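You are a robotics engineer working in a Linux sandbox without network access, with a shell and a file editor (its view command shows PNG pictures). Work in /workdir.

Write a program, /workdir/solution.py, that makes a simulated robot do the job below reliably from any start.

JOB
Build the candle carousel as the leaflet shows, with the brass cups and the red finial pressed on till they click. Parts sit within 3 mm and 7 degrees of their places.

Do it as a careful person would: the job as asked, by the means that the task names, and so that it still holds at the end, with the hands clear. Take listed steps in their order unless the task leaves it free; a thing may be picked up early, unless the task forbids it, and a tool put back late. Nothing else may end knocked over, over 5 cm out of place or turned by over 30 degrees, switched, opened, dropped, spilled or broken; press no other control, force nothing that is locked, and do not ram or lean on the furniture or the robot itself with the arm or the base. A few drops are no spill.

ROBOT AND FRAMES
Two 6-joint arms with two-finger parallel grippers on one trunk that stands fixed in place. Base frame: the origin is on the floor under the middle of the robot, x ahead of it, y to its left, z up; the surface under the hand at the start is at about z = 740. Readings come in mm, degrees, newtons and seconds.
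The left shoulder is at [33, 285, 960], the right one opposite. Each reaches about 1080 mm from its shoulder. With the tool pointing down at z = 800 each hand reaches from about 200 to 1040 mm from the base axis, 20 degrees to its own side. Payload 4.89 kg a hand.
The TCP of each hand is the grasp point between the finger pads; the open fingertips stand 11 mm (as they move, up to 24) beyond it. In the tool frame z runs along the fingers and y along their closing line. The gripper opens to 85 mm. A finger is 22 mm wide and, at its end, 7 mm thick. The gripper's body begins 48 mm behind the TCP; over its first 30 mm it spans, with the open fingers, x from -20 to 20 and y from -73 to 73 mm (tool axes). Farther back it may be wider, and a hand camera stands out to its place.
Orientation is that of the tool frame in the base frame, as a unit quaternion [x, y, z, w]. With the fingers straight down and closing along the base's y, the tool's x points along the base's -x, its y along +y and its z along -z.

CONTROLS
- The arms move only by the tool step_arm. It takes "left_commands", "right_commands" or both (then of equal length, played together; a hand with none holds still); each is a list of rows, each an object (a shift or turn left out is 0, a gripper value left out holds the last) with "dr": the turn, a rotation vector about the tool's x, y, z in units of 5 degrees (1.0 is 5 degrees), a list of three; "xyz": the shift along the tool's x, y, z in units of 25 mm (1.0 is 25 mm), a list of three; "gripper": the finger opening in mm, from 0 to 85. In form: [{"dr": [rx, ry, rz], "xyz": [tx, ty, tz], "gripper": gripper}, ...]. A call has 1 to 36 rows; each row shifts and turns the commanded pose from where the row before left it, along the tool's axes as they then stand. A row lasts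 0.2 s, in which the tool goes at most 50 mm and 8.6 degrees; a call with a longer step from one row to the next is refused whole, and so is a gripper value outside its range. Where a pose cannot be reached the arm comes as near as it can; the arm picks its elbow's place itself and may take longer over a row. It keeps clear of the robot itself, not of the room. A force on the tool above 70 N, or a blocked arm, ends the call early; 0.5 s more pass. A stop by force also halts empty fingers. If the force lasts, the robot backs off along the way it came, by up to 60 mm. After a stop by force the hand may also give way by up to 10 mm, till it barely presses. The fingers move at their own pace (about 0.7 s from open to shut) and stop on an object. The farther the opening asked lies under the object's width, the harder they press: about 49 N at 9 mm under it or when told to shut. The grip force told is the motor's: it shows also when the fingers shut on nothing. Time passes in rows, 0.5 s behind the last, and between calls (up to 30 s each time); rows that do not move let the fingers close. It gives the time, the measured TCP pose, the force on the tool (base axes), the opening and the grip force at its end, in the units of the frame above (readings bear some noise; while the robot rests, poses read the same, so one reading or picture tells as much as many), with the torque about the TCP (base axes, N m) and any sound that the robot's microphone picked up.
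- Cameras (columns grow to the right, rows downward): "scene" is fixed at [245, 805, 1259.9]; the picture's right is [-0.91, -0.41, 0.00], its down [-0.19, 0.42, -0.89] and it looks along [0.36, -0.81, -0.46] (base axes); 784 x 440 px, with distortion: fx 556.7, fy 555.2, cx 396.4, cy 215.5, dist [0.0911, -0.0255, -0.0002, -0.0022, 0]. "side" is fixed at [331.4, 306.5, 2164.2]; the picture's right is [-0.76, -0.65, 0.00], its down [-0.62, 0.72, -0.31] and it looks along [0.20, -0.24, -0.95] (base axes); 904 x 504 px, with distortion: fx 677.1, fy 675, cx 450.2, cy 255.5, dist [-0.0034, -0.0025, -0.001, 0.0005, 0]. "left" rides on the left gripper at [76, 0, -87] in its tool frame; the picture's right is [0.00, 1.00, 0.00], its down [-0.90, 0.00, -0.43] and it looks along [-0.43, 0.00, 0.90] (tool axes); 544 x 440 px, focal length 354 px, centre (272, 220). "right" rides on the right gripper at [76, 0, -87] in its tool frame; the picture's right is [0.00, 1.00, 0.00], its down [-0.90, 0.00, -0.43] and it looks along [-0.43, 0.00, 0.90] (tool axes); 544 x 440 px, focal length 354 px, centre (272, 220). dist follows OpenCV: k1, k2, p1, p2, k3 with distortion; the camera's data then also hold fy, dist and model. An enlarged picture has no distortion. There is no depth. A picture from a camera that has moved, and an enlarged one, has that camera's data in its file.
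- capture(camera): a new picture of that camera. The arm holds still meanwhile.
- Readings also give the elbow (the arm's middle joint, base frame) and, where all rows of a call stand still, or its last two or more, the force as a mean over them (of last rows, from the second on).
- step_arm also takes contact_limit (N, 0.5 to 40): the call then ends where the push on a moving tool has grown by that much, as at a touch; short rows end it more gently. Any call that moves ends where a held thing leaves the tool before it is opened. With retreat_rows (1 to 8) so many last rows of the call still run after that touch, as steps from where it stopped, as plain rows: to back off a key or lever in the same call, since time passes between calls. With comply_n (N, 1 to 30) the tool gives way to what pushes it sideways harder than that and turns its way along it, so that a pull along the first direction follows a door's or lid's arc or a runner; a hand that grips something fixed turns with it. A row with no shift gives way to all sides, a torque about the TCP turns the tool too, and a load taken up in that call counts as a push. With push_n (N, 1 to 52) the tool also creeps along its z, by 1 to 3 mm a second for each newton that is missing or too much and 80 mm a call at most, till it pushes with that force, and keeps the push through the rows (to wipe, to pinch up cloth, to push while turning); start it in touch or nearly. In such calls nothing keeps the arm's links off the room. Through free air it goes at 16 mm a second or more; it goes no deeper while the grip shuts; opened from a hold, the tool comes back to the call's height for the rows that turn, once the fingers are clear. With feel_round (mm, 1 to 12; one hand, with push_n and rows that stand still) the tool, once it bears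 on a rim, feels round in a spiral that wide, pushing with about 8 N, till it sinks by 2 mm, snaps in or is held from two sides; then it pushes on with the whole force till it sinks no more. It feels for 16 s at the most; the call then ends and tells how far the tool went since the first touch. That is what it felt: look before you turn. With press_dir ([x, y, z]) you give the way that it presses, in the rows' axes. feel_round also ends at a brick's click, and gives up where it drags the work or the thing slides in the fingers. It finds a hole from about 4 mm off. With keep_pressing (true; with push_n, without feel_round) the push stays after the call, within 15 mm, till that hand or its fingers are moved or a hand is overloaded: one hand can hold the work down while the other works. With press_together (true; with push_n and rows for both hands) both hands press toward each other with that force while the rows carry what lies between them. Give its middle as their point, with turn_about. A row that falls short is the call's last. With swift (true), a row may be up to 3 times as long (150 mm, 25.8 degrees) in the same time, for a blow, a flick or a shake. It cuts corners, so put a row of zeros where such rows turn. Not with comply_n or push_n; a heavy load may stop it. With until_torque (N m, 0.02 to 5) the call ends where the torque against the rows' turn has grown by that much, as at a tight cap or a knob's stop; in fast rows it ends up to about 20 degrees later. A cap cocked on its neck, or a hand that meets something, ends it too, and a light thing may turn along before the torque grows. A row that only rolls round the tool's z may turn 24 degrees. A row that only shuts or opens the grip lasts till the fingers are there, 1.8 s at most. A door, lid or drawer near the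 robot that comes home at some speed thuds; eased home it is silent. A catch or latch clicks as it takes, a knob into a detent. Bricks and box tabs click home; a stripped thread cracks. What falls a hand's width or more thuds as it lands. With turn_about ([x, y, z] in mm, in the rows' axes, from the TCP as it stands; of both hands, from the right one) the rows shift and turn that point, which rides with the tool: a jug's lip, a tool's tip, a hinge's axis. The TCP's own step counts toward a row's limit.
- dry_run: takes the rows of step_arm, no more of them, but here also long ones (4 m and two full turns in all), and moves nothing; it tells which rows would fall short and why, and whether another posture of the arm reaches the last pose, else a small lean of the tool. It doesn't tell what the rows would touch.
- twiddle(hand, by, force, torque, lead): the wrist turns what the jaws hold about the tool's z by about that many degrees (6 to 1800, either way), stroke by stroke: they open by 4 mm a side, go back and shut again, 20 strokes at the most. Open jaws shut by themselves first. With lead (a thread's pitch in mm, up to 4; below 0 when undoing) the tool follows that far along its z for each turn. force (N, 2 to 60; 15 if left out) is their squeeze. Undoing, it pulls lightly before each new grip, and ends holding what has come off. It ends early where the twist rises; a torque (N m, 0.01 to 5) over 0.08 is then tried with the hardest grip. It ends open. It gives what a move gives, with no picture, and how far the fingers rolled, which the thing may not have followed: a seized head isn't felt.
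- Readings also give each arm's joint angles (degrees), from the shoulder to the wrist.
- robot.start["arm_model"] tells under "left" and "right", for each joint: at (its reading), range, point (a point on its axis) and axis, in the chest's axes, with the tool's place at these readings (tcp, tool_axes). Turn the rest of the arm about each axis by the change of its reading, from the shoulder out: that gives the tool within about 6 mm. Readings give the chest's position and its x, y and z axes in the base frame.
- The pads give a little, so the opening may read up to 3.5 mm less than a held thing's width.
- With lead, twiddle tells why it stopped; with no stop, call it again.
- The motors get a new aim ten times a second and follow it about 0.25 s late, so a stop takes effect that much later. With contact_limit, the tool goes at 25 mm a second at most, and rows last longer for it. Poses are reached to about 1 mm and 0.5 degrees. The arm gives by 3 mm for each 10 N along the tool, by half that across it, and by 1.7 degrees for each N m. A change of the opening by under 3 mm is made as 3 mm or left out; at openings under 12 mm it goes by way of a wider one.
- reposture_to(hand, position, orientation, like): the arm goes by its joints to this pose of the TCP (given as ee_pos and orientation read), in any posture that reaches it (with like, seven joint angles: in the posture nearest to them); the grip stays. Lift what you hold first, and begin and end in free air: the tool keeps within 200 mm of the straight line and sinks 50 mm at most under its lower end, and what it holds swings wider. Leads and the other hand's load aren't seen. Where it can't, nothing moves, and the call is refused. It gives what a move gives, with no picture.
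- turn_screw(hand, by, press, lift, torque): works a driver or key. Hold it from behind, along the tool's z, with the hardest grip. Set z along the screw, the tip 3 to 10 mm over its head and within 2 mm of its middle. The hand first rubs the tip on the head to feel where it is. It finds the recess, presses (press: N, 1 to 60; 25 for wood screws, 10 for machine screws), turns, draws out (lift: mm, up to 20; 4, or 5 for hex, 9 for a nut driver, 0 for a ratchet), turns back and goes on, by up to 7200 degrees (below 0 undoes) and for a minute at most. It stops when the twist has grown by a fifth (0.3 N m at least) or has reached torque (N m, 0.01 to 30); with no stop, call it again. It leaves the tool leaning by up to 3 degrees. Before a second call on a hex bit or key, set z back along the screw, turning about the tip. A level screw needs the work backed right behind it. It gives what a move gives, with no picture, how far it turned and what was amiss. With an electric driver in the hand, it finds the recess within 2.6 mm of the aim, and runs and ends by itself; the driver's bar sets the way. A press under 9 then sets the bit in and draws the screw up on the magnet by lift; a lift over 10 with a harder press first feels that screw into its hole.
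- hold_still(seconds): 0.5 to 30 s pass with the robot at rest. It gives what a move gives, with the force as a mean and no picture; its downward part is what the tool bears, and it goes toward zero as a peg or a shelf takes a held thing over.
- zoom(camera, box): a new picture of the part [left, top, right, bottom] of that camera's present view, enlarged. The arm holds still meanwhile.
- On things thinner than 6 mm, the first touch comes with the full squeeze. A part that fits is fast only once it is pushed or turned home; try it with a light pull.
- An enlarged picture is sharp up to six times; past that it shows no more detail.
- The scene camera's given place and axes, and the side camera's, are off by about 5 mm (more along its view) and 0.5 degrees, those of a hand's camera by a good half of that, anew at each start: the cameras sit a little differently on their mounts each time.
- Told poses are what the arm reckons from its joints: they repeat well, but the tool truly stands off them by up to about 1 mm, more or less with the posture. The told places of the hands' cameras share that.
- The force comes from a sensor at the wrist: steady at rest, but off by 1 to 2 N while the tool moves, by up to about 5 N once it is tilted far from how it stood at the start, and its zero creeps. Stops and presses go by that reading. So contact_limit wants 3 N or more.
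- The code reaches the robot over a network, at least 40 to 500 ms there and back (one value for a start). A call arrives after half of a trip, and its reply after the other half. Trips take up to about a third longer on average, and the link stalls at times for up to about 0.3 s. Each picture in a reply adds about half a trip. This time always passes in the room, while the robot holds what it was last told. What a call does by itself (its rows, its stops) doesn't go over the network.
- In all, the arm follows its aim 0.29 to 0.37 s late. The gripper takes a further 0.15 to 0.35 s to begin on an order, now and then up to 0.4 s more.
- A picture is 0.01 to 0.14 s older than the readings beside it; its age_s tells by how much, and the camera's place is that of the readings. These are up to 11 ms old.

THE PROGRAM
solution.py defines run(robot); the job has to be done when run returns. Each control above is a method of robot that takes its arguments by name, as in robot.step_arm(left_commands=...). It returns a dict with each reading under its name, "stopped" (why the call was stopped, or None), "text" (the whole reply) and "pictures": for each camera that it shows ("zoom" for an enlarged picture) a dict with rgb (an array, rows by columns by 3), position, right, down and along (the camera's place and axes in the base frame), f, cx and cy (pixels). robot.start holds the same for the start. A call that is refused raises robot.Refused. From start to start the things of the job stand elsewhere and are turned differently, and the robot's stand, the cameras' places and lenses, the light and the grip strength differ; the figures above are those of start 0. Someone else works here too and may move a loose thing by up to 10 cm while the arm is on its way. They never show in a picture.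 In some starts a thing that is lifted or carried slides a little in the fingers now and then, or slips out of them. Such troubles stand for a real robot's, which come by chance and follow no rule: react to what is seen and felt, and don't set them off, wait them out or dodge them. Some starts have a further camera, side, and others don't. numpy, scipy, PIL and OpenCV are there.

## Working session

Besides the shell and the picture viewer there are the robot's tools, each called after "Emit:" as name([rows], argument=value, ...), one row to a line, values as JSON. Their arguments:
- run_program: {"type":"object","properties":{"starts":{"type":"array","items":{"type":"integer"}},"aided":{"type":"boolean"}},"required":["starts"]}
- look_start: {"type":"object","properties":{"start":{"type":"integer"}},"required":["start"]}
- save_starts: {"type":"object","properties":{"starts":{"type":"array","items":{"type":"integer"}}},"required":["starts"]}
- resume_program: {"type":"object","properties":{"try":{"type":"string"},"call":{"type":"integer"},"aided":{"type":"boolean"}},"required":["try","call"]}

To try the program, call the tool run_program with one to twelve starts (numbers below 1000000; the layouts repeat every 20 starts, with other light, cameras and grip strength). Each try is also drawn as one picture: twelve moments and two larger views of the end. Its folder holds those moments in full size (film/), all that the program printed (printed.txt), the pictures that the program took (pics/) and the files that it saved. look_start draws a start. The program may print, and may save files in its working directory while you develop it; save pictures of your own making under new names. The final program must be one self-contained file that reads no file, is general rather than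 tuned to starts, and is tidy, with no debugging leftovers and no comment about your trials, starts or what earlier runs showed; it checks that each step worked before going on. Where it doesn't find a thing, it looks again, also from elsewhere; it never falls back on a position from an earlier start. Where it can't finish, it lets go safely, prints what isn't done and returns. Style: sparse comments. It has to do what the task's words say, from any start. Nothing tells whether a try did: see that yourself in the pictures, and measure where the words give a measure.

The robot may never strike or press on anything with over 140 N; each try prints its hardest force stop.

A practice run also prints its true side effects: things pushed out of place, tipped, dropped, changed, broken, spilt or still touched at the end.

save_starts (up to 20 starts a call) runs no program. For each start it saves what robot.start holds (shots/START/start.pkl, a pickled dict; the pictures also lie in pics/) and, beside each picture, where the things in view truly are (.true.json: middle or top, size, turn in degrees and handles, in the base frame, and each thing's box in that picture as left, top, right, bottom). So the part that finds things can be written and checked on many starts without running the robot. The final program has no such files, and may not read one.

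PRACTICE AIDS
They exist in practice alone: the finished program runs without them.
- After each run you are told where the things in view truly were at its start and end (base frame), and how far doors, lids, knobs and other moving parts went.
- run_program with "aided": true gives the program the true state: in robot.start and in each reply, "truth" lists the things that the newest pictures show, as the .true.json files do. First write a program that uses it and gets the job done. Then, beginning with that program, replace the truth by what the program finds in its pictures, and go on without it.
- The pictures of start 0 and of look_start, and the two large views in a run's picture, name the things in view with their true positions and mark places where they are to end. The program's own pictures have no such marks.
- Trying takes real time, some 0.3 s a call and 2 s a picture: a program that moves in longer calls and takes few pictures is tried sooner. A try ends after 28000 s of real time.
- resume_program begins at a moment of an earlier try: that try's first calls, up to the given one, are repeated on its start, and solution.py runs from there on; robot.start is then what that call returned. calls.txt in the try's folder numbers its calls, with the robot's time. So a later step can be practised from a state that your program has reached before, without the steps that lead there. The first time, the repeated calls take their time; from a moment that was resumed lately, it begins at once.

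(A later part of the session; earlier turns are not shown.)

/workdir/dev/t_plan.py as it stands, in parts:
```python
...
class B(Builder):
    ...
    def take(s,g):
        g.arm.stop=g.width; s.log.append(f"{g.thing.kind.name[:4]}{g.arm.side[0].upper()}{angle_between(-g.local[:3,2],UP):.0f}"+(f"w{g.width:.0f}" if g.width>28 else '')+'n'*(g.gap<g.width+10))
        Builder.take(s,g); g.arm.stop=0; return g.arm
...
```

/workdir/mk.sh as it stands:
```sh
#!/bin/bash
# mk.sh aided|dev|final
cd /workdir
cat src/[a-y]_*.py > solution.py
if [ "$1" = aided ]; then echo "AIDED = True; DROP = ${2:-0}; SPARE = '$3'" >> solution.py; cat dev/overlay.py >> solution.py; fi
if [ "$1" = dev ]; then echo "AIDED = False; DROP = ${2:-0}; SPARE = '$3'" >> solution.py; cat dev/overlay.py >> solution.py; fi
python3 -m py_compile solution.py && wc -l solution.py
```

```bash
cd /workdir; cat src/j_task.py
```

```text
# ---------------------------------------------------------------- the job

OPENING, SQUEEZE, PUSH = 16.0, 10.0, 55.0
SEEN, SURE = 0.45, 0.7
SETBACKS, MOST_STEPS = 12, 120
CONTENTS = {LEAFLET: 2, BASE: 1, FAN: 1, TURNTABLE: 1, CLOCK: 1, BLOCK: 1, CANDLE: 3, TREE: 3, CUP: 3,
            FINIAL: 1, COLUMN: 1, BEARING: 1, DOME: 1}
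SURVEY = {"left": [(560, 130), (790, 130), (790, 420), (560, 420)], "right": [(560, -200), (790, -200)]}
SURVEY_SHIFTS = np.array([(0, 0), (-40, 60), (-150, -20), (30, -60), (-100, -130), (-200, 90)])


def viewpoint(point, distance, yaw, lean=0.0):
    """The tool's pose from which the camera has the point in the middle of its picture."""
    tool = turn(z=yaw) @ turn(y=lean) @ DOWN
    return moved(tool, point - carry(tool @ CAMERA_ON_TOOL, (0, 0, distance)))


def extent(kind):
    return max(2 * kind.radius, 0.8 * kind.height) + 45


def sits(kind, pose, seat):
    miss = inverse(seat) @ pose
    twist = wrap(heading(miss[:3, 0]), kind.period) if kind.period else 0
    return np.linalg.norm(miss[:3, 3]) < 2.8 and angle_between(miss[:3, 2], UP) < 5 and abs(twist) < 5


class Bench:
    """The arms, and what is known of the things on the table."""

    def __init__(self, robot):
        self.robot, self.arms = robot, [Arm(robot, side) for side in ("left", "right")]
        self.things, self.busy, self.views = [], list(self.arms), []
        self.surveys, self.setbacks, self.sought = 0, 0, set()

    def every(self, kind):
        return [thing for thing in self.things if thing.kind is kind]

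    def fitted(self, *kinds):
        return [thing for thing in self.things if thing.host and thing.kind in (kinds or STEPS)]

    def bodies(self, *without):
        return [(thing.kind.solids, thing.pose) for thing in self.things if thing not in without]

    def space(self, arm, *without):
        return Space(arm, [thing for thing in self.things if thing not in without])

    def forget(self, things):
        self.things = [thing for thing in self.things if thing not in things]

    @property
    def base(self):
        if not self.every(BASE):
            raise Trouble("the base is not in sight")
        return self.every(BASE)[0]

    # ------------------------------------------------------------ getting about

    def go(self, arm, goal, gap=None):
        route = self.space(arm).route(goal, max(arm.gap, gap or 0))
        arm.move(*route, gap=gap, pace=25 if arm.load else 40)

    def park(self, arm):
        side = np.sign(arm.chain.points[0, 1])
        self.go(arm, pointing((380, 35 + side * 515, 360), side * 20))
        self.busy.remove(arm)

    def use(self, arm):
        for other in [other for other in self.busy if other is not arm]:
            self.park(other)
        self.busy = [arm]
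        return arm

    def handiest(self, point):
        return min(self.arms, key=lambda arm: np.linalg.norm(point - arm.chain.points[0]) - 80 * (arm in self.busy))

    def step_aside(self, arm, tool, gap=None):
        """Goes above and beside a pose, for a view from another angle."""
        space = self.space(arm)
        poses = [arm.within_reach(raised(tool, up) @ shift(y=y)) for up in (40, 80, 130, 0) for y in (-55, 55)]
        self.go(arm, max(poses, key=lambda pose: min(space.room([pose], gap or arm.gap, True), 18)), gap)

    def circle(self, arm, point, size, stations, count):
        """Up to count views of a point, from those stations (distance, yaw, lean) that have room."""
        views, space, ahead = [], self.space(arm), arm.outward(shift(*point))
        for distance, yaw, lean in stations:
            poses = (viewpoint(point, distance + more, ahead + yaw + twist, lean)
                     for more in (0, 50, -30, 120) for twist in (0, -25, 25))
            pose = next((pose for pose in poses if space.room([pose], 85) >= ROOMY), None)
            if pose is not None and len(views) < count:
                self.go(arm, pose, 85)
                views.append(arm.look(point, size))
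        return views

    def look_round(self, point, size, distance, lean):
        stations = [(distance, yaw, tilt) for tilt in (lean, lean + 20) for yaw in (-100, 0, 100, 155, -155)]
        return self.circle(self.use(self.handiest(point)), point, size, stations, 3)

    # ------------------------------------------------------------ looking

    def survey(self):
        """Looks over the table from above, each time from other places."""
        aside = SURVEY_SHIFTS[self.surveys % len(SURVEY_SHIFTS)]
        self.surveys, self.views, self.sought = self.surveys + 1, [], set()
        for arm in sorted(self.arms, key=lambda arm: arm not in self.busy):
            self.use(arm)
            for spot in SURVEY[arm.side] + aside:
                self.go(arm, arm.within_reach(viewpoint(np.r_[spot, 0], 485, 0, 15)), 85)
                self.views.append(arm.look())
        self.recognise()

    def recognise(self):
        """Lists anew what the last survey shows; what has been fitted stays with the base."""
        views = [view.calibrate(view.arm.mount, view.arm.level) for view in self.views]
        known = []
        for kind, count in CONTENTS.items():
            count -= len(self.fitted(kind))
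            found = find(views, kind, count, known, 0.3 if kind.host else 0.15) if count else []
            if kind is BASE and self.every(BASE):
                base = self.base
                shifted = found and apart(found[0].pose, base.pose) > 8
                if shifted:
                    base.pose = moved(base.pose, (found[0].pose - base.pose)[:3, 3] * [1, 1, 0])
                for disc in ([base] if shifted else []) + self.fitted(TURNTABLE):
                    self.orient([view for view in views if view.inside(view.pixels(base.middle), 30)], disc)
                found = [base] + self.fitted()
            known += found
        self.things = known

    def orient(self, views, disc):
        """Refines the pose of the base or the turntable by its pegs and what stands on them."""
        riders = [thing for thing in self.fitted(TREE, CUP) if thing.host is disc]
        solids = [Lathe(solid.colour, solid.profile, thing.local[:3, 3])
                  for thing in riders for solid in thing.kind.solids]
        shape = replace(disc.kind, solids=disc.kind.solids + solids, period=360 if riders else 120)
        others = self.bodies(disc, *riders) + [body for view in views for body in view.load]
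        if views:
            pose, _ = measure(views, shape.core, disc.pose, others, search=6, height=0.1)
            pose, fit = measure(views, shape, best_turn(views, shape, pose, others), others, height=0.1)
            if fit.support > SEEN:
                disc.pose = pose

    def inspect(self, arm, thing, earlier=(), **unsure):
        """Looks at a thing from where the arm is and refines its pose; gives the view."""
        view = arm.look(thing.middle, extent(thing.kind))
        pose, fit = measure([view, *earlier], thing.kind, thing.pose, self.bodies(thing) + view.load, **unsure)
        if fit.support < SEEN:
            raise Trouble(f"the {thing.kind.name} is not where it was")
        thing.pose = pose
        return view

    def study(self, thing, known):
        """Looks at a supposed part from three sides and finds how it lies; tells whether it is there."""
        kind, others = thing.kind, [(other.kind.solids, other.pose) for other in known]
        views = self.look_round(thing.middle, extent(kind) + 100, 230, 0)
        places = thing.middle + np.mgrid[-28:29:2, -28:29:2, -28:29:2].reshape(3, -1).T
        for other in known:
            places = places[(np.linalg.norm(places - other.middle, axis=1) > 14) & (places[:, 2] > 4)]

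        def support(pose):
            if any(clash(Thing(kind, pose), other) for other in known) or carry(pose, kind.cloud)[:, 2].min() < -4:
                return 0.0
            fits = [measure([view], kind, pose, others, height=0.1)[1] for view in views]
            return sum(fit.support * fit.count for fit in fits) / (sum(fit.count for fit in fits) + 20)

        if len(views) < 2:
            return False
        poses = [measure(views, kind, thing.pose, others, search=8, height=3, tilt=3, spin=8)[0]]
        if support(poses[0]) < SURE:
            poses += measure_anyhow(views, kind, places, others)
        thing.pose = max(poses, key=lambda pose: support(pose) + pose[2, 2] / 50)
        return support(thing.pose) > SEEN

    def seek(self, kind):
        """Studies the likeliest places of the survey till all loose parts of a kind are made sure of."""
        self.sought.add(kind)
        known = [thing for thing in self.things if thing.host or thing.kind is not kind]
        missing = CONTENTS[kind] - len(self.fitted(kind))
        supposed = find(self.views, kind, missing + 3, known, 0.1)
        self.things = known + supposed
        for thing in supposed:
            if missing and self.study(thing, known):
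                known, missing = known + [thing], missing - 1
        self.things = known

    def review(self):
        """Looks round the carousel; gives the parts that most views don't show in their places."""
        votes, top = Counter(), max(thing.cloud[:, 2].max() for thing in self.fitted())
        for view in self.look_round(carry(self.base.pose, UP * top / 2), 220 + top / 3, 260 + top / 2, -15):
            for disc in [self.base] + self.fitted(TURNTABLE):
                self.orient([view], disc)
            for thing in self.fitted(TREE, CANDLE, COLUMN, FAN):
                seat = thing.host.pose @ thing.kind.seats[thing.seat]
                pose, fit = measure([view], thing.kind, seat, self.bodies(thing), search=2, height=0.2, tilt=1)
                if fit.count > 25:
                    votes[thing] += 1 if fit.support > SEEN and sits(thing.kind, pose, seat) else -1
        return [thing for thing, vote in votes.items() if vote < 0]

    def calibrate(self, arm):
        """Feels the base's height, then finds how the camera sits from several views of it."""
        self.use(arm)
        base = self.base
        ahead = arm.outward(base.pose)
        self.go(arm, arm.within_reach(viewpoint(carry(base.pose, UP * BASE_TOP), 300, ahead)), 85)
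        self.inspect(arm, base, search=20, height=5)
        base.pose = raised(base.pose, -base.pose[2, 3])
        top = carry(base.pose, UP * BASE_TOP)

        spots = [carry(base.pose @ turn(z=60) @ seat, UP * finger_reach(0)) for seat in thirds(52, BASE_TOP)]
        spot = min(spots, key=lambda spot: np.linalg.norm(spot - arm.chain.points[0]))
        touch = pointing(spot, ahead + wrap(heading(spot - top) - ahead, 180))
        self.go(arm, raised(touch, 20), 0)
        if not arm.sink(35, 4, 2):
            raise Trouble("the base's top wasn't felt")
        arm.press(3)
        rise = (arm.tool - touch)[2, 3]
        arm.level += rise
        arm.rebase(-rise * UP)
        arm.move(raised(arm.aim, 50), rest=0)

        stations = (400, 0, 0), (260, 0, 0), (260, -115, 0), (260, 115, 0), (330, 0, -22), (330, 0, 22)
        views = self.circle(arm, top, 235, stations, 6)
        mount = camera_mount(views, base.pose) if len(views) >= 4 else None
        pose, fit = measure(views, BASE, base.pose, self.bodies(base), search=8, height=0.01)
        if mount is None or fit.support < 0.6:
            raise Trouble("the views of the base don't agree")
        arm.mount, base.pose = mount, pose

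    def check_hold(self, arm):
        """Looks how the load sits in the fingers; a slide straight down is the likeliest change."""
        kind, held = arm.load.kind, arm.held
        view = arm.look(carry(arm.tool @ held, UP * kind.height / 2), extent(kind))

        def attempt(prior, tilt=0):
            def slid(x):
                return shift(x[0], x[3], x[1]) @ turn(y=tilt + x[2]) @ held

            fit = fit_body([view], kind.solids, lambda x: view.tool @ slid(x), prior, 10, self.bodies())
            return fit.support - 0.06 * (prior[0] > 1) - abs(tilt) / 300, slid(fit.x)

        attempts = [attempt([0.2, 5, 0.2, 0.3]), attempt([3, 4, 4, 0.3])]
        if max(support for support, _ in attempts) < 0.6:
            attempts += [attempt([3, 4, 4, 0.3], tilt) for tilt in range(-32, 33, 8) if tilt]
        support, held = max(attempts, key=lambda attempt: attempt[0])
        if support < SEEN:
            raise Trouble(f"the {kind.name} is askew in the fingers")
        change, arm.held = np.linalg.norm(carry(held, kind.cloud) - carry(arm.held, kind.cloud), axis=1), held
        return change.max() > 1.2


class Builder(Bench):
    def __init__(self, robot):
        super().__init__(robot)
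        self.uncalibrated, self.area = self.arms[::-1], None
        self.lost, self.reviewed = True, False

    # ------------------------------------------------------------ taking up and putting down

    def choose(self, things, goal):
        """The grip on one of the things that leaves the most room."""
        for opening in (OPENING, 7):
            options = []
            for arm, thing in product(self.arms, things):
                delivers = arm.links(pointing(goal[:3, 3] + 100 * UP, arm.outward(goal))) is not None
                space, far = self.space(arm, thing), np.linalg.norm((thing.pose[:3, 3] - arm.chain.points[0])[:2])
                for rank, pinches in enumerate(grips(thing)):
                    before = len(options)
                    for tool, width in pinches:
                        gap = min(round(width + opening), 85)
                        room = space.room(arm.between(tool, hover(thing, tool), (0, 0.25, 0.6, 1)), gap)
                        cost = 12 * rank + 30 * (not delivers) + far / 100 + arm.twist(tool) / 60
                        if room > 0.5 + opening / 8:
                            options.append((min(room, 15) - cost, Grip(arm, thing, inverse(thing.pose) @ tool, width, gap)))
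                    if len(options) > before:
                        break
            for _, grip in sorted(options, key=lambda option: -option[0])[:8]:
                with suppress(Trouble):
                    self.space(grip.arm).route(hover(grip.thing, grip.tool), grip.gap)
                    return grip
        raise Trouble(f"there is no room to grip the {things[0].kind.name}")

    def take(self, grip):
        arm, thing = self.use(grip.arm), grip.thing
        name, unsure = thing.kind.name, dict(tilt=1.5, spin=8) if thing.tilt > 3 else {}
        self.step_aside(arm, hover(thing, grip.tool), grip.gap)
        view = self.inspect(arm, thing, search=14, height=3, **unsure)
        self.go(arm, hover(thing, grip.tool))
        self.inspect(arm, thing, [view], search=6, height=3, **unsure)
        arm.move(hover(thing, grip.tool), rest=0)
        if arm.feel(grip.tool, 5, 5):
            raise Trouble(f"the fingers met something at the {name}")
        arm.grip(grip.width - SQUEEZE)
        if not max(grip.width - 8, 4) < arm.gap < grip.width + 3:
            raise Trouble(f"the {name} is not between the fingers")
        if arm.gap < grip.width - 2:
            arm.grip(arm.gap - SQUEEZE)
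        with suppress(Trouble):
            self.inspect(arm, thing, search=4, **unsure)
        self.things.remove(thing)
        thing.local, thing.host = thing.pose, None
        arm.load, arm.held, arm.width = thing, inverse(arm.tool) @ thing.pose, arm.gap
        return arm

    def let_go(self, arm):
        thing, arm.load = arm.load, None
        thing.pose = arm.tool @ arm.held
        self.things.append(thing)
        arm.grip(arm.width + OPENING)
        arm.move(hover(thing, arm.aim), pace=12)

    def resting_places(self, arm):
        """Tool poses that put the load on a free spot, as upright as the grip allows; the best first."""
        kind, space = arm.load.kind, self.space(arm)
        for tilt in (0, *kind.lies[:1], 180):
            rolls = (kind.resting(tilt) @ turn(z=roll) for roll in range(360 if tilt in kind.lies else 1))
            stance, options = min(rolls, key=lambda pose: (pose @ inverse(arm.held))[2, 2]), []
            for spot in self.area if (stance @ inverse(arm.held))[2, 2] < -0.4 else ():
                free = space.distance([spot + 20 * UP], 230) - (kind.height / 2 if tilt else kind.radius)
                reach = max(np.linalg.norm((spot - other.chain.points[0])[:2]) for other in self.arms)
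                for yaw in range(0, 360, 30) if free > 30 else ():
                    tool = shift(*spot) @ turn(z=yaw) @ stance @ inverse(arm.held)
                    cost = apart(tool, arm.aim) / 30 + max(reach - 800, 0) / 10 + arm.twist(tool) / 30
                    options.append((min(free, 130) / 4 - cost, tool))
            for _, tool in sorted(options, key=lambda option: -option[0])[:200]:
                regrips = [pose for pose, _ in next(grips(Thing(kind, tool @ arm.held)), [])[:1]] if tilt else []
                if space.room([raised(pose, up) for pose in [tool] + regrips for up in (3, 50)], arm.width + OPENING) > 12:
                    yield tool

    def set_down(self, arm):
        tool = next(self.resting_places(arm), arm.load.pose @ inverse(arm.held))
        place = tool @ arm.held
        self.go(arm, raised(tool, 15))
        with suppress(Trouble):
            if self.check_hold(arm):
                arm.move(raised(place @ inverse(arm.held), 15))
        arm.sink(25, 4, 1.2)
        self.let_go(arm)

    # ------------------------------------------------------------ fitting

    def lookout(self, arm, tool):
        """A pose above the given one from which the camera sees past the load."""
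        kind = arm.load.kind
        return arm.within_reach(raised(tool, max(kind.lead + 60, 110 - kind.tips))
                                @ shift(x=-40 if kind.radius < 30 else -55))

    def best_seat(self, arm, host, seat):
        """The seat turned so that the hand has the most room; None if this grip won't do."""
        kind, space = arm.load.kind, self.space(arm)

        def worth(seat):
            tool = host.pose @ seat @ inverse(arm.held)
            room = min(space.room([raised(tool, up) for up in (0, 30, 60)], arm.width + OPENING),
                       2 * space.room([self.lookout(arm, tool)], arm.width, True))
            return min(room, 15) - arm.twist(tool) / 40 if room > 2 else -np.inf

        best = max((seat @ turn(z=yaw) for yaw in np.arange(0, 360, kind.period or 15)), key=worth)
        return best if arm.held[2, 2] < -0.99 and worth(best) > -np.inf else None

    def insert(self, arm, host, seat):
        """Slides the load onto its seat, trying a little aside where it stands on the rim."""
        kind = arm.load.kind

        def goal():
            return host.pose @ seat @ inverse(arm.held)

        self.go(arm, self.lookout(arm, goal()))
        self.inspect(arm, self.base, search=10, height=0.2)
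        if host is not self.base:
            view = self.inspect(arm, host, search=4, height=0.2)
            if kind is TREE:
                self.orient([view], host)
        self.check_hold(arm)
        for aside in ((0, 0), (2, 0), (-2, 0), (0, 1.5), (0, -1.5), (4, 0), (-4, 0)):
            self.go(arm, raised(goal(), kind.lead + 8) @ shift(*aside))
            if self.check_hold(arm):
                arm.move(raised(goal(), kind.lead + 8) @ shift(*aside))
            arm.snapped = False
            arm.sink(kind.lead + 11, 4, 1.5)
            arm.press(8)
            if arm.snapped or (arm.tool - goal())[2, 3] < min(kind.lead - 4, 6):
                if kind.clicks:
                    arm.press(PUSH)
                return
            arm.move(raised(goal(), kind.lead + 8) @ shift(*aside), pace=5, rest=0)
        raise Trouble(f"the {kind.name} does not go on")

    def press_home(self, arm, thing):
        """Presses on the top of a part with the fingers nearly shut."""
        top, space = carry(thing.pose, UP * (thing.kind.height + finger_reach(12) + 6)), self.space(arm, thing)
        tools = [pointing(top, arm.outward(thing.pose) + wrap(yaw)) for yaw in range(0, 360, 15)]
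        self.go(arm, max(tools, key=lambda tool: min(space.room([raised(tool, -18)], 12), 15) - arm.twist(tool) / 40), 12)
        if arm.sink(24, 4, 1.5):
            arm.press(PUSH)
        arm.move(hover(thing, arm.aim), pace=8)
        if not arm.snapped:
            raise Trouble(f"the {thing.kind.name} does not click")

    def confirm(self, arm, thing, seat):
        """Looks whether a part that was just let go sits in its place, if need be twice."""
        for again in (False, True):
            if again:
                self.step_aside(arm, arm.aim)
            thing.pose = seat
            with suppress(Trouble):
                self.inspect(arm, thing, search=5, height=0.2, tilt=1)
                if sits(thing.kind, thing.pose, seat):
                    return
        raise Trouble(f"the {thing.kind.name} does not sit in its place")

    def fill(self, things, host, index):
        """Takes one of the things up and fits it, or else puts it down for a better grip."""
        grip = self.choose(things, host.pose)
        arm, thing, kind = self.take(grip), grip.thing, grip.thing.kind
        arm.move(raised(arm.aim, 25), pace=8, rest=0)
        seat = None if index is None else self.best_seat(arm, host, kind.seats[index])
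        if seat is None:
            return self.set_down(arm)
        self.insert(arm, host, seat)
        if arm.snapped:
            thing.host, thing.seat = host, index
        self.let_go(arm)
        if not arm.snapped:
            self.confirm(arm, thing, host.pose @ kind.seats[index])
            if kind.clicks:
                self.press_home(arm, thing)
        thing.local, thing.host, thing.seat = kind.seats[index], host, index
        self.setbacks, self.reviewed = 0, False

    def align(self, turntable, twist):
        """Turns the turntable by one of its trees."""
        grip = self.choose(self.fitted(TREE), turntable.pose)
        arm, tree, steps = self.take(grip), grip.thing, np.linspace(0, np.clip(twist, -25, 25), 8)
        arm.move(*(turntable.pose @ turn(z=step) @ inverse(turntable.pose) @ arm.aim for step in steps))
        turntable.pose = spun(turntable.pose, z=steps[-1])
        self.let_go(arm)
        tree.local, tree.host = TREE.seats[tree.seat], turntable

    def put_right(self):
        """Reviews the work. Whatever is out of place counts as loose, with what would bar the way to it."""
        astray, turntable = self.review(), self.fitted(TURNTABLE)[0]
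        twist = -wrap(heading((inverse(TURNTABLE.seats[0]) @ turntable.local)[:3, 0]), 120)
        twisted = len(self.fitted(TREE)) == 3 and abs(twist) > (5 if self.fitted(COLUMN) else 2 + self.setbacks / 2)
        if twisted or any(thing.kind is not FAN for thing in astray):
            astray += [thing for thing in self.fitted(COLUMN, FAN) if thing not in astray]
        if astray:
            self.forget(astray)
            raise Trouble("out of place or in the way: " + ", ".join(thing.kind.name for thing in astray))
        if twisted:
            self.align(turntable, twist)
        self.reviewed = not twisted

    # ------------------------------------------------------------ keeping on

    def clear(self):
        """Frees the hands and lifts them out of the work."""
        for arm in self.busy:
            arm.send([STILL] * 3)
            if arm.emptied:
                arm.load = None
            if not arm.load and arm.gap > 2 and arm.reading("finger_force") > 5:
                arm.grip(arm.gap + OPENING)
            if arm.aim[2, 3] < 300:
                arm.move(arm.within_reach(raised(arm.aim, 50)), pace=10, rest=0)
            if arm.load:
                self.set_down(arm)

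    def mark_area(self):
        """Spots among the laid-out parts, where the table is known to be bare."""
        parts = [thing for thing in self.things if thing.kind.host] + [self.base]
        planes = ConvexHull(np.concatenate([thing.cloud[::9, :2] for thing in parts])).equations
        grid = np.mgrid[380:800:30, -400:420:30, 0:1].reshape(3, -1).T
        self.area = grid[(grid[:, :2] @ planes[:, :2].T + planes[:, 2]).max(1) < 25]

    def vacancy(self):
        """The kind, host and seat that come next in the leaflet."""
        for kind in STEPS:
            hosts = [self.base] if kind.host is BASE else self.fitted(kind.host)
            for host, index in product(hosts, range(len(kind.seats))):
                if not any(thing.host is host and thing.seat == index for thing in self.fitted(kind)):
                    return kind, host, index

    def next_step(self):
        if self.lost:
            self.clear()
            self.survey()
            self.lost = False
        if self.uncalibrated:
            self.calibrate(self.uncalibrated[0])
            self.uncalibrated, self.setbacks = self.uncalibrated[1:], 0
            return
        if self.area is None:
            self.recognise()
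            self.mark_area()
        kind, host, index = self.vacancy()
        loose = [thing for thing in self.things if thing.kind.host and not thing.host]
        strays = [thing for thing in loose if np.linalg.norm(thing.middle[:2] - self.base.pose[:2, 3]) < BASE.radius]
        first = max(strays, key=lambda thing: thing.middle[2]).kind if strays else kind
        things = [thing for thing in strays or loose if thing.kind is first]
        doubtful = self.setbacks > (2 if strays else 0) or not strays and kind in (COLUMN, FINIAL)
        if self.setbacks and first not in self.sought:
            self.seek(first)
        elif doubtful and not self.reviewed and self.fitted(TREE):
            self.put_right()
        elif not things:
            raise Trouble(f"no loose {kind.name} is in sight")
        else:
            self.fill(things, host, index if first is kind else None)

    def build(self):
        """Works through the steps, with a fresh look after each trouble."""
        for _ in range(MOST_STEPS):
            if self.fitted(FINIAL) or self.setbacks > SETBACKS:
                break
            try:
                self.next_step()
            except (Trouble, self.robot.Refused) as trouble:
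                print(f"Looking again: {trouble}")
                self.lost, self.reviewed, self.setbacks = True, False, self.setbacks + 1

    def finish(self):
        with suppress(Trouble, self.robot.Refused):
            self.clear()
            if self.fitted(FINIAL):
                self.forget(self.review())
            self.park(self.busy[0])
        for kind in STEPS:
            missing = CONTENTS[kind] - len(self.fitted(kind))
            if missing:
                print(f"Not in place: {missing} x {kind.name}")


def run(robot):
    builder = Builder(robot)
    builder.build()
    builder.finish()
```

```bash
cd /workdir; cat dev/overlay.py; cat dev/lib.py; cat dev/ed.py; cat dev/show.sh; cat dev/t_find.py; sed -i "s/'n'\*(g.gap<g.width+10)/'n'*bool(g.gap<g.width+10)/" dev/t_plan.py
```

```text
# ================================================================ development overlay
import pickle, time, traceback, builtins
np.set_printoptions(suppress=True, precision=2, linewidth=200)
NAMES={'carousel base':BASE,'steel bearing':BEARING,'white turntable':TURNTABLE,'wooden fir tree':TREE,'brass candle cup':CUP,'small red candle':CANDLE,'turned column':COLUMN,'fan wheel':FAN,'red finial':FINIAL,'candle block':BLOCK,'clear dome':DOME,'clock head':CLOCK,'carousel leaflet':LEAFLET}
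LOG={'views':[],'notes':[],'truth':[]}
OUT=open('log.txt','w'); LAST={}
def say(*a): builtins.print(*a,file=OUT,flush=True)
def note(*a): say(f"#{B.robot.n}", *a)
def print(*a):
    note('TROUBLE', *a); builtins.print(f"#{B.robot.n}", str(a[0]).replace('Looking again: ', '').replace('the ', '').split('; the comm')[0][:90], end='; ')
class Spy:
    def __init__(self, robot):
        self.robot, self.start, self.Refused, self.n, self.truth = robot, robot.start, robot.Refused, 0, list(robot.start.get('truth', []))
        LOG['truth'].append((0, self.truth))
    def __getattr__(self, name):
        def call(**kw):
            self.n += 1
            r = getattr(self.robot, name)(**kw)
            if r.get('truth'): self.truth = r['truth']; LOG['truth'].append((self.n, r['truth']))
            if name == 'step_arm':
                side = 'left' if 'left_commands' in kw else 'right'
                opts = {k: v for k, v in kw.items() if 'commands' not in k}
                extra = {k: v for k, v in r.items() if k not in ('text', 'pictures', 'truth', 'stopped', 'time_s') and not k.startswith(('left', 'right', 'chest', 'stopped'))}
                say(f"  #{self.n} t={r['time_s']} {side[0]} {len(kw[side + '_commands'])}r", opts or '', r[side + '_ee_pos'], 'F', r.get(side + '_mean force', r[side + '_force']), 'g', r[side + '_finger_gap'], r[side + '_finger_force'], (r['stopped'] or '').replace('the force on the tool changed by as much as was asked','TOUCH').split('; the commanded pose now')[0], extra or '')
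            elif r.get('heard'): say(f"  #{self.n} heard", r['heard'])
            return r
        return call
def wrap_method(cls, name):
    def deco(f):
        old = getattr(cls, name) if cls else globals()[name]
        new = lambda *a, **k: f(old, *a, **k)
        setattr(cls, name, new) if cls else globals().__setitem__(name, new)
    return deco
@wrap_method(Arm, 'look')
def _(old, self, *a, **k):
    v = old(self, *a, **k)
    LOG['views'].append(dict(n=self.robot.n, side=self.side, gap=v.gap, picture=v.picture, mount=self.mount, level=self.level,
        things=[(t.kind.name, t.pose, bool(t.host)) for t in B.things], load=self.load and (self.load.kind.name, self.held)))
    if not a: LOG['views'][-1]['tag'] = 'survey'
    LAST['view'] = v
    return v
def nearest_truth(kind, pose):
    ts = [t for t in B.robot.truth if NAMES.get(t['name']) is kind]
    if not ts: return ''
    c = carry(pose, UP * {CANDLE: 35}.get(kind, kind.height / 2))
    t = min(ts, key=lambda t: np.linalg.norm(np.array(t['centre']) - [0, 0, 740] - c))
    return f"| true-est {(np.array(t['centre']) - [0, 0, 740] - c).round(1)} tilt {t['tilt']}"
@wrap_method(None, 'fit_body')
def _(old, *a, **k):
    LAST['fit'] = fit = old(*a, **k); LAST.setdefault('fits', []).append(fit); return fit
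@wrap_method(Builder, 'inspect')
def _(old, self, arm, thing, *a, **k):
    try: return old(self, arm, thing, *a, **k)
    finally:
        fit = LAST['fit']
        note(f"inspect {thing.kind.name} at {thing.pose[:3,3].round(1)} x={fit.x.round(1)} s={fit.support:.2f} n={fit.count}", nearest_truth(thing.kind, thing.pose))
@wrap_method(Builder, 'check_hold')
def _(old, self, arm):
    LAST['fits'] = []; slid = None
    try: slid = old(self, arm); return slid
    finally:
        fit = max(LAST['fits'], key=lambda f: f.support)
        note(f"hold {arm.load.kind.name}{' SLID' * bool(slid)} x={fit.x.round(1)} sd={fit.spread.round(1)} s={fit.support:.2f}/{len(LAST['fits'])} held={arm.held[:3,3].round(1)} {angle_between(-arm.held[:3,2], UP):.0f}", nearest_truth(arm.load.kind, LAST['view'].tool @ arm.held))
@wrap_method(Builder, 'calibrate')
def _(old, self, arm):
    r = old(self, arm)
    note(f"calibrated {arm.side} level={arm.level:.2f} mount={arm.mount[:3,3]} {rotation_vector(arm.mount)} s={LAST['fit'].support:.2f}"); return r
@wrap_method(Builder, 'insert')
def _(old, self, arm, host, seat):
    LAST['seat'] = host, seat
    try: return old(self, arm, host, seat)
    finally: LAST['seat'] = None
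@wrap_method(Arm, 'press')
def _(old, self, force):
    def off(): return (self.tool - LAST['seat'][0].pose @ LAST['seat'][1] @ inverse(self.held))[:3, 3].round(1) if LAST.get('seat') else ''
    before = off(); old(self, force)
    note(f"press {force} off {before} -> {off()}", 'snapped' * self.snapped)
@wrap_method(Builder, 'take')
def _(old, self, g):
    note(f"take {g.thing.kind.name} {g.arm.side} tilt={g.thing.tilt:.0f} pitch={angle_between(-g.local[:3,2], UP):.0f} lean={np.linalg.norm(lean_and_yaw(g.tool)[0]):.0f} twist={g.arm.twist(g.tool):.0f} width={g.width:.0f} gap={g.gap}")
    fitted = g.thing.host; arm = old(self, g); arm.fuse = None
    if DROP and RNG.random() < DROP and not fitted and self.setbacks < 2 and g.thing.kind.name[:4] not in SPARE: arm.fuse = int(RNG.integers(8, 34))
    return arm
SPARE = globals().get('SPARE', '')
@wrap_method(Builder, 'study')
def _(old, self, thing, known):
    m, t = thing.middle, thing.tilt; r = old(self, thing, known); n = sum(d['n'] > self.robot.n - 7 for d in LOG['views'])
    note(f"study {thing.kind.name} {m.round()} {t:.0f} -> {r} {thing.middle.round()} {thing.tilt:.0f} s={[round(f.support, 2) for f in LAST['fits'][-3:]]}", nearest_truth(thing.kind, thing.pose))
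    LOG.setdefault('studies', []).append(dict(n=self.robot.n, kind=thing.kind.name, middle=m, tilt=t, pose=thing.pose, ok=r, known=[(o.kind.name, o.pose) for o in known]))
    return r
@wrap_method(None, 'sits')
def _(old, kind, pose, seat):
    r = old(kind, pose, seat)
    if not r: note(f"  sits? {kind.name} off {(inverse(seat) @ pose)[:3,3].round(1)} {rotation_vector(inverse(seat) @ pose).round(1)} s={LAST['fit'].support:.2f}")
    return r
@wrap_method(Builder, 'review')
def _(old, self):
    LAST['fits'] = []; r = old(self)
    note('review', [t.kind.name for t in r], 'twist', *[f"{wrap(heading(t.local[:3,0]) - 60, 120):.1f}" for t in self.fitted(TURNTABLE)], ' '.join(f"{f.support * 100:.0f}" for f in LAST['fits'])); return r
@wrap_method(Builder, 'set_down')
def _(old, self, arm):
    note('set_down'); return old(self, arm)
@wrap_method(None, 'examine')
def _(old, views, kind, pose, others):
    pose, support = old(views, kind, pose, others); LAST['seen'].append((pose, support)); return pose, support
@wrap_method(None, 'find')
def _(old, views, kind, count, known, least):
    LAST['seen'] = []; found = old(views, kind, count, known, least)
    def text(pose, s): return f"[{s:.2f} {pose[:3,3].round().astype(int)} {angle_between(pose[:3,2],UP):.0f}]"
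    mine = [(p, s) for p, s in LAST['seen'] if any(p is t.local for t in found)]
    rest = sorted([(p, s) for p, s in LAST['seen'] if not any(p is t.local for t in found)], key=lambda m: -m[1])[:1]
    note(f"find {kind.name} {len(found)}/{count}", *[text(*m) for m in mine], 'next', *[text(*m) for m in rest])
    return found
@wrap_method(Builder, 'orient')
def _(old, self, views, disc):
    before = disc.pose; old(self, views, disc); d = wrap(heading(disc.pose[:3,0]) - heading(before[:3,0]))
    if abs(d) > 1.5 or disc.pose is before: note('orient', disc.kind.name, f"{d:.1f} s={LAST['fit'].support:.2f}")
@wrap_method(Builder, 'align')
def _(old, self, disc, twist):
    note('align', f"{twist:.1f}"); old(self, disc, twist)
@wrap_method(Arm, 'follow')
def _(old, self, poses, gap=None, **options):
    if self.load and getattr(self, 'fuse', None) is not None and not options:
        if self.fuse + 2 < len(poses):
            k, self.fuse = self.fuse, None
            rows = self.rows(poses[:k + 3]); rows[max(k - 1, 0)]['gripper'] = self.width + 8
            self.send(rows[:36]); self.aim = poses[:k + 3][:36][-1] if not self.reply['stopped'] else self.tool
            self.grip(self.width - SQUEEZE)
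            raise Trouble(f"TESTDROP {self.load.kind.name} from {(poses[k] @ self.held)[:3,3].round()}")
        self.fuse = max(self.fuse - len(poses), 0) if self.fuse > len(poses) - 3 and len(poses) < 12 else None
    return old(self, poses, gap, **options)
@wrap_method(Builder, 'survey')
def _(old, self):
    n = len(LOG['truth']); old(self)
    ts = {(t['name'], tuple(np.round(np.array(t['centre']) / 6))): t for _, tt in LOG['truth'][n:] for t in tt}
    odd = [f"{t['name']} {np.array(t['centre']) - [0, 0, 740]} tilt {t['tilt']} yaw {t['yaw']}" for t in ts.values() if NAMES.get(t['name']) in STEPS and t['tilt'] > 3 and not (t['tilt'] == 88 and 'finial' in t['name'])]
    if odd: note('fallen:', *odd)
def verdict(robot):
    ts = {}
    for camera in ('scene', 'left', 'right', 'side'):
        with suppress(Exception):
            for t in robot.capture(camera=camera).get('truth', []): ts[t['name'], tuple(t['centre'])] = t
    ts = list(ts.values()); LOG['end'] = ts
    base = [t for t in ts if t['name'] == 'carousel base']
    if not base: return
    origin = shift(*base[0]['centre'][:2]) @ turn(z=base[0]['yaw'] + 90); worst = []
    def seats(kind): return [origin] if kind is BASE else [h @ s for h in seats(kind.host) for s in kind.seats]
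    for t in ts:
        kind = NAMES.get(t['name'])
        if kind in STEPS:
            p = np.array([*t['centre'][:2], t['foot_top_z'][0] - 740])
            s = min(seats(kind), key=lambda s: np.linalg.norm(s[:3, 3] - p))
            yaw = wrap(t['yaw'] + {TURNTABLE: 30}.get(kind, 0) - heading(s[:3, 0]), kind.period) if kind.period else 0
            note('end', kind.name, (p - s[:3, 3]).round(1), 'tilt', t['tilt'], f'yaw {yaw:.0f}')
            worst.append((np.linalg.norm(p - s[:3, 3]), t['tilt'], abs(yaw)))
    builtins.print('VERDICT', len(worst), np.max(worst, 0).round(1))
def run(robot):
    global B, RNG
    RNG = np.random.default_rng(int(robot.start['pictures']['left']['rgb'].sum()))
    t0 = time.process_time()
    B = Builder(Spy(robot))
    try:
        B.build()
        B.finish()
    except Exception: traceback.print_exc(file=OUT); builtins.print(traceback.format_exc()[-160:])
    if AIDED: verdict(robot)
    say('cpu', round(time.process_time() - t0), 'pictures', len(LOG['views'])); OUT.close()
    pickle.dump(LOG, open('log.pkl', 'wb'))
import pickle,sys,glob,types,time
sys.path.insert(0,'/workdir')
from mosaic import mosaic
exec(compile(''.join(open(f).read() for f in sorted(glob.glob('/workdir/src/[a-y]_*.py'))),'/workdir/v/all.py','exec'))
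open('/workdir/v/all.py','w').write(''.join(open(f).read() for f in sorted(glob.glob('/workdir/src/[a-y]_*.py'))))
np.set_printoptions(suppress=True,precision=2,linewidth=170)
def fake(side,mount=np.eye(4),level=740.): return types.SimpleNamespace(side=side,mount=mount,level=level,load=None)
def draw(v,bodies,others=(),gamma=0.75):
    im=(255*(v.rgb/255.)**gamma).astype(np.uint8)
    for solids,pose in bodies:
        p,uv,n,rim=v.trace(solids,pose,others)
        for a,r in zip(uv,rim): cv2.circle(im,tuple(np.round(a*16).astype(int)),10,(0,255,255) if r else (255,0,255),-1,cv2.LINE_AA,4)
    return im
from tools_load import truth,start
NAMES={'carousel base':BASE,'steel bearing':BEARING,'white turntable':TURNTABLE,'wooden fir tree':TREE,'brass candle cup':CUP,'small red candle':CANDLE,'turned column':COLUMN,'fan wheel':FAN,'red finial':FINIAL,'candle block':BLOCK,'clear dome':DOME,'clock head':CLOCK,'carousel leaflet':LEAFLET}
def true_pose(t):
    k=NAMES[t['name']]; c=np.array(t['centre'])-[0,0,740]
    if k is LEAFLET: return shift(c[0]-96.5,c[1],0)
    if k is CLOCK: return shift(c[0],c[1],0)
    if k is FINIAL and t['tilt']>45: return shift(*c)@turn(z=t['yaw']+180)@turn(y=t['tilt'])@shift(z=-17.5)
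    return shift(c[0],c[1],t['foot_top_z'][0]-740)@turn(z=t['yaw']+{BASE:90,TURNTABLE:30}.get(k,0))
def load(run):
    d=glob.glob(f'/workdir/runs/{int(run):03d}_*')[0]
    return pickle.load(open(d+'/log.pkl','rb'))
def view_of(d,mount=None,level=None):
    return View(d['picture'],fake(d['side'],d['mount'] if mount is None else mount,d['level'] if level is None else level),d['gap'])
KINDS={k.name:k for k in (BASE,BEARING,TURNTABLE,TREE,CUP,CANDLE,COLUMN,FAN,FINIAL,BLOCK,LEAFLET,DOME,CLOCK)}
def loadp(name): return pickle.load(open(f'/workdir/runs/{name}/log.pkl','rb'))
def bodies_of(d,skip=None): return [(KINDS[n].solids,p) for n,p,_ in d['things']]
def sub(path, old, new, count=1):
    s=open(path).read(); assert s.count(old)>=1, (path, old); open(path,'w').write(s.replace(old,new,count))
def between(path, a, b, new):
    s=open(path).read(); i=s.index(a); j=s.index(b,i) if b else len(s); open(path,'w').write(s[:i]+new+s[j:])
#!/bin/bash
# show.sh rundir from to [all]
awk -v a=$2 -v b=$3 -v all=$4 '{ if (match($0,/#[0-9]+/)) { n=substr($0,RSTART+1,RLENGTH-1)+0; if (n>=a && n<=b && (all!="" || substr($0,1,1)=="#")) print substr($0,1,210) } }' /workdir/runs/$1/log.txt
exec(open('lib.py').read())
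ORDER=CONTENTS
SEEN_=[]; _ex=examine
def examine(*a):
    r=_ex(*a); SEEN_.append(r); return r
def first_truth(L,upto):
    out={}
    for n,ts in L['truth']:
        if n<=upto:
            for t in ts: out[(t['name'],tuple(np.round(np.array(t['centre'])/8)))]=t
    return list(out.values())
for run in sys.argv[2:]:
    L=loadp(run); V=L['views']
    S=[d for d in V if d.get('tag')=='survey'][:6]
    T=L.get('start_truth') or first_truth(L,S[-1]['n']+30)
    last={d['side']:d for d in V}
    vs=[view_of(d,np.eye(4),740) if sys.argv[1]=='raw' else view_of(d,last[d['side']]['mount'],last[d['side']]['level']) for d in S]
    known=[]; print('==',run)
    for kind,count in ORDER:
        t0=time.time(); SEEN_.clear(); f=find(vs,kind,count,known,0.33 if kind.width else 0.15); known+=f; out=[]
        for th in f: th.s=[s for p,s in SEEN_ if p is th.local][0]
        for th in f:
            P=[true_pose(t) for t in T if NAMES.get(t['name']) is kind]
            if not P or kind in(CLOCK,DOME,LEAFLET): out.append(f"[{th.s:.2f} {th.pose[:2,3].round()}]"); continue
            p=min(P,key=lambda p:apart(p,th.pose))
            out.append(f"[{th.s:.2f} d={apart(p,th.pose):.0f} z={th.pose[2,3]-p[2,3]:.0f}"+(f" yaw={wrap(heading(p[:3,0])-heading(th.pose[:3,0]),kind.period):.0f}" if kind.period else f" ax={angle_between(p[:3,2],th.pose[:3,2]):.0f}" if kind is FINIAL or not th.upright else '')+']')
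        rest=[s for p,s in SEEN_ if not any(p is t.local for t in f)]
        nxt=max(rest) if rest else None
        print(' ',kind.name[:9],f'{time.time()-t0:.1f}s',len(SEEN_),*out,'MISSING'*(len(f)<count),f"next {nxt:.2f}" if nxt else '')
```

```bash
cd /workdir/dev; export OMP_NUM_THREADS=1; (timeout 550 python3 t_plan.py "range(0,20,2)" 0 0 > ../v/p0.txt 2>&1 &) ; timeout 550 python3 t_plan.py "range(1,20,2)" 0 0 > ../v/p1.txt 2>&1; sleep 5; cat ../v/p0.txt ../v/p1.txt
```

```text
0 51s 16 finiL100 finiL58
2 40s 15 finiL58
4 52s 16 coluL15 finiL58
6 46s 15 finiL58
8 49s 16 finiL70 finiL58
10 50s 16 finiL115 finiL58
12 47s 17 bearL15 finiR85 finiR58
14 49s 16 finiL135 finiL58
16 44s 16 finiL135 finiL58
18 52s 15 finiL58
1 49s 15 finiL58
3 45s 15 finiL58
5 48s 15 finiL58
7 57s 15 finiL52n
9 49s 15 finiL58
11 51s 16 finiL115 finiR58
13 46s 16 finiL85 finiL58
15 43s 15 finiL58
17 52s 16 finiL85 finiL58
19 50s 16 finiL55 finiL58
```

```bash
cd /workdir/dev; export OMP_NUM_THREADS=1; (timeout 570 python3 t_plan.py "range(0,10,2)" 0.5 0 > ../v/p0.txt 2>&1 &) ; timeout 570 python3 t_plan.py "range(1,10,2)" 0.5 0 > ../v/p1.txt 2>&1; sleep 5; cat ../v/p0.txt ../v/p1.txt
```

```text
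0 70s 23 treeL85 treeL58 treeL70n treeL58 candR58 candR58 coluL58 finiL100 finiL58
2 70s 25 treeL115 treeL58 treeL135 treeL58 brasR135w34 brasL58 candR135 candL58 candR58 candR58 finiL58
4 4 TROUBLE there is no room to grip the finial ['coluL0', 'fan R0'] [704.  83.  32.] tilt 88 head -34 r 90 room 1 trial
4 59s 18 bearL58 brasR135w34 brasL58 candL58 coluL15
6 72s 25 treeL58 treeL135 treeL58 brasL135w34 brasL58 candR115 candL58 candR55 coluL58 finiL85 finiL58
8 8 TROUBLE there is no room to grip the brass cup ['treeL58', 'treeL0'] [628. -31.  35.] tilt 103 head 179 r 59 room 1 trial
8 72s 21 bearR58 treeL70 treeL58 treeR90w55 treeL58 candR52 finiL70 finiL58
1 82s 27 bearR58 treeL85 treeL58 treeR55n treeR135 treeR58 brasR58 candR85 candR58 candR55 coluR100 coluR58 finiL58
3 71s 25 bearR58 treeL115n treeL58 brasR100w34 brasL58 brasL135w34 brasL58 candR55 coluR85 coluL58 finiL58
5 59s 19 brasR135w34 brasL58 candR58 coluL58 finiL58
7 78s 22 bearL58 treeL135 treeL58 treeR58 treeL58 candR52 candL58 finiL52n
9 9 TROUBLE there is no room to grip the candle ['candR0', 'candR0'] [537.  63.  29.] tilt 90 head -18 r 56 room 1 trial
9 87s 25 bearL58 treeL58n treeL55 brasL70 brasL58 brasL135w34 brasL58 brasL100 brasL58 coluL58 finiL100 finiR58
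```

```bash
cd /workdir; ls runs; ls runs/011_start105 | head; grep -n "TROUBLE\|fallen\|find brass" runs/011_start105/log.txt | cut -c1-220 | head -30
```

```text
002_start0
003_start0
004_start0
005_start19
006_start0
007_start0
008_start0
009_start101
009_start102
009_start103
009_start104
010_start101
010_start102
010_start103
010_start104
011_start105
011_start106
011_start107
011_start108
011_start109
011_start110
calls.txt
film
film.png
log.pkl
log.txt
pics
printed.txt
solution.py
20:#17 find brass cup 3/3 [0.85 [500 305  -1] 0] [0.84 [786 169  -1] 0] [0.85 [787 -47  -1] 0] next [0.60 [771 168  17] 104]
25:#17 fallen: red finial [431.  92.  11.] tilt 88 yaw -130.0
69:#60 find brass cup 3/3 [0.88 [498 305   1] 0] [0.83 [785 169   1] 0] [0.85 [785 -46   1] 0] next [0.58 [772 168  17] 103]
86:#71 TROUBLE Looking again: the left arm did not get there (TESTDROP bearing from [691. 286. 122.])
104:#86 find brass cup 3/3 [0.84 [785 -46   1] 0] [0.82 [499 304   0] 0] [0.86 [785 169   1] 0] next [0.58 [584 660  17] 103]
109:#86 fallen: red finial [431.  92.  11.] tilt 88 yaw -130.0
123:#98 TROUBLE Looking again: the left arm did not get there (TESTDROP bearing from [692. 287. 128.])
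141:#113 find brass cup 3/3 [0.93 [498 305   1] 0] [0.86 [785 169   0] 0] [0.84 [785 -47   0] 0] next [0.59 [795 162  17] 104]
146:#113 fallen: red finial [431.  92.  11.] tilt 88 yaw -130.0
160:#125 TROUBLE Looking again: the left arm did not get there (TESTDROP bearing from [680. 132. 128.])
178:#140 find brass cup 3/3 [0.93 [785 -46   0] 0] [0.91 [785 170   0] 0] [0.88 [498 305   1] 0] next [0.79 [773 -42  17] 103]
183:#140 fallen: steel bearing [713. 192.   6.] tilt 180 yaw -144.0 red finial [431.  92.  11.] tilt 88 yaw -130.0
212:#165 TROUBLE Looking again: the left arm did not get there (stopped in row 16 (left hand): the held thing left the tool; the commanded pose is now the measured one)
230:#180 find brass cup 3/3 [0.88 [498 305   1] 0] [0.82 [785 169   0] 0] [0.86 [785 -47   1] 0] next [0.57 [501 292  17] 103]
235:#180 fallen: steel bearing [656. 236.   6.] tilt 180 yaw -170.0 red finial [431.  92.  11.] tilt 88 yaw -130.0
251:#194 TROUBLE Looking again: the left arm did not get there (stopped in row 5 (left hand): the held thing left the tool; the commanded pose is now the measured one)
269:#209 find brass cup 3/3 [0.88 [498 305   0] 0] [0.84 [785 -47   1] 0] [0.85 [785 169   0] 0] next [0.59 [771 169  17] 103]
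274:#209 fallen: red finial [431.  92.  11.] tilt 88 yaw -130.0
336:#265 TROUBLE Looking again: the left arm did not get there (TESTDROP tree from [493. 208. 105.])
354:#280 find brass cup 3/3 [0.83 [785 -46   1] 0] [0.87 [499 304   1] 0] [0.85 [785 169   1] 0] next [0.55 [775 -54  17] 103]
358:#280 fallen: wooden fir tree [564. 281.  12.] tilt 102 yaw 137.0 red finial [431.  92.  11.] tilt 88 yaw -130.0
466:#378 TROUBLE Looking again: the left arm did not get there (TESTDROP brass cup from [576. 231. 123.])
483:#393 find brass cup 3/3 [0.88 [552 260  17] 103] [0.86 [785 169   0] 0] [0.83 [785 -46   0] 0] next [0.63 [774 -40  17] 103]
487:#393 fallen: red finial [431.  92.  11.] tilt 88 yaw -130.0 brass candle cup [545. 273.  14.] tilt 104 yaw -151.0
517:#419 TROUBLE Looking again: the left arm did not get there (TESTDROP brass cup from [654. 133. 123.])
534:#434 find brass cup 3/3 [0.94 [785 -47   0] 0] [0.86 [639 145  22] 0] [0.92 [785 169   0] 0] next [0.68 [795 -36  17] 103]
538:#434 fallen: red finial [431.  92.  11.] tilt 88 yaw -130.0
609:#497 TROUBLE Looking again: the right arm did not get there (TESTDROP brass cup from [632.  21. 123.])
626:#512 find brass cup 1/1 [0.71 [538 641  17] 103] next [0.58 [577 633  18] 103]
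630:#512 fallen: red finial [431.  92.  11.] tilt 88 yaw -130.0 brass candle cup [629. -48.  15.] tilt 180 yaw 163.0
```

```bash
cd /workdir; for r in runs/00[7-9]_* runs/010_*; do echo == $r; grep -h "TROUBLE\|fallen" $r/log.txt | cut -c1-200 | head -12; done
```

```text
== runs/007_start0
== runs/008_start0
== runs/009_start101
#122 TROUBLE the right arm did not get there (stopped in row 5 (right hand): the held thing left the tool; the commanded pose is now the measured one)
#402 TROUBLE the finial is not where it was
#421 TROUBLE the finial is not where it was
#440 TROUBLE the finial is not where it was
#459 TROUBLE the finial is not where it was
#478 TROUBLE the finial is not where it was
#497 TROUBLE the finial is not where it was
#516 TROUBLE the finial is not where it was
#535 TROUBLE the finial is not where it was
#554 TROUBLE the finial is not where it was
#573 TROUBLE the finial is not where it was
#592 TROUBLE the finial is not where it was
== runs/009_start102
#168 TROUBLE the brass cup is not where it was
#319 TROUBLE the candle is not where it was
#335 TROUBLE no loose candle is in sight
#350 TROUBLE no loose candle is in sight
#365 TROUBLE no loose candle is in sight
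#380 TROUBLE no loose candle is in sight
#395 TROUBLE no loose candle is in sight
#410 TROUBLE no loose candle is in sight
#425 TROUBLE no loose candle is in sight
#440 TROUBLE no loose candle is in sight
#455 TROUBLE no loose candle is in sight
#470 TROUBLE no loose candle is in sight
== runs/009_start103
#153 TROUBLE there is no room to grip the tree
#191 TROUBLE the tree is not where it was
#207 TROUBLE no loose tree is in sight
#222 TROUBLE no loose tree is in sight
#237 TROUBLE no loose tree is in sight
#252 TROUBLE no loose tree is in sight
#267 TROUBLE no loose tree is in sight
#282 TROUBLE no loose tree is in sight
#297 TROUBLE no loose tree is in sight
#312 TROUBLE no loose tree is in sight
#327 TROUBLE no loose tree is in sight
#342 TROUBLE no loose tree is in sight
== runs/009_start104
#63 TROUBLE the left arm did not get there (stopped in row 6 (left hand): the held thing left the tool; the commanded pose is now the measured one)
#82 TROUBLE the bearing is not where it was
#414 TROUBLE there is no room to put the finial down
#430 TROUBLE there is no room to put the finial down
#445 TROUBLE there is no room to put the finial down
#460 TROUBLE there is no room to put the finial down
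== runs/010_start101
#70 TROUBLE Looking again: the right arm did not get there (stopped in row 5 (right hand): the held thing left the tool; the commanded pose is now the measured one)
#100 TROUBLE Looking again: the right arm did not get there (stopped in row 4 (right hand): the held thing left the tool; the commanded pose is now the measured one)
#213 TROUBLE Looking again: the turntable does not go on
#347 TROUBLE Looking again: the left arm did not get there (stopped in row 16 (left hand): the held thing left the tool; the commanded pose is now the measured one)
#404 TROUBLE Looking again: the right arm did not get there (stopped in row 6 (right hand): the held thing left the tool; the commanded pose is now the measured one)
== runs/010_start102
== runs/010_start103
== runs/010_start104
#403 TROUBLE Looking again: the left arm did not get there (stopped in row 12 (left hand): the held thing left the tool; the commanded pose is now the measured one)
#420 TROUBLE Looking again: the left arm has no clear way
#437 TROUBLE Looking again: the finial is not where it was
#455 TROUBLE Looking again: the finial is not where it was
#473 TROUBLE Looking again: the finial is not where it was
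#491 TROUBLE Looking again: the finial is not where it was
#509 TROUBLE Looking again: the finial is not where it was
#527 TROUBLE Looking again: the finial is not where it was
#545 TROUBLE Looking again: the finial is not where it was
#563 TROUBLE Looking again: the finial is not where it was
#581 TROUBLE Looking again: the finial is not where it was
#597 TROUBLE Looking again: the left arm has no clear way
```

```bash
cd /workdir; ./mk.sh aided 0.35 bear
```

```text
1885 solution.py
```

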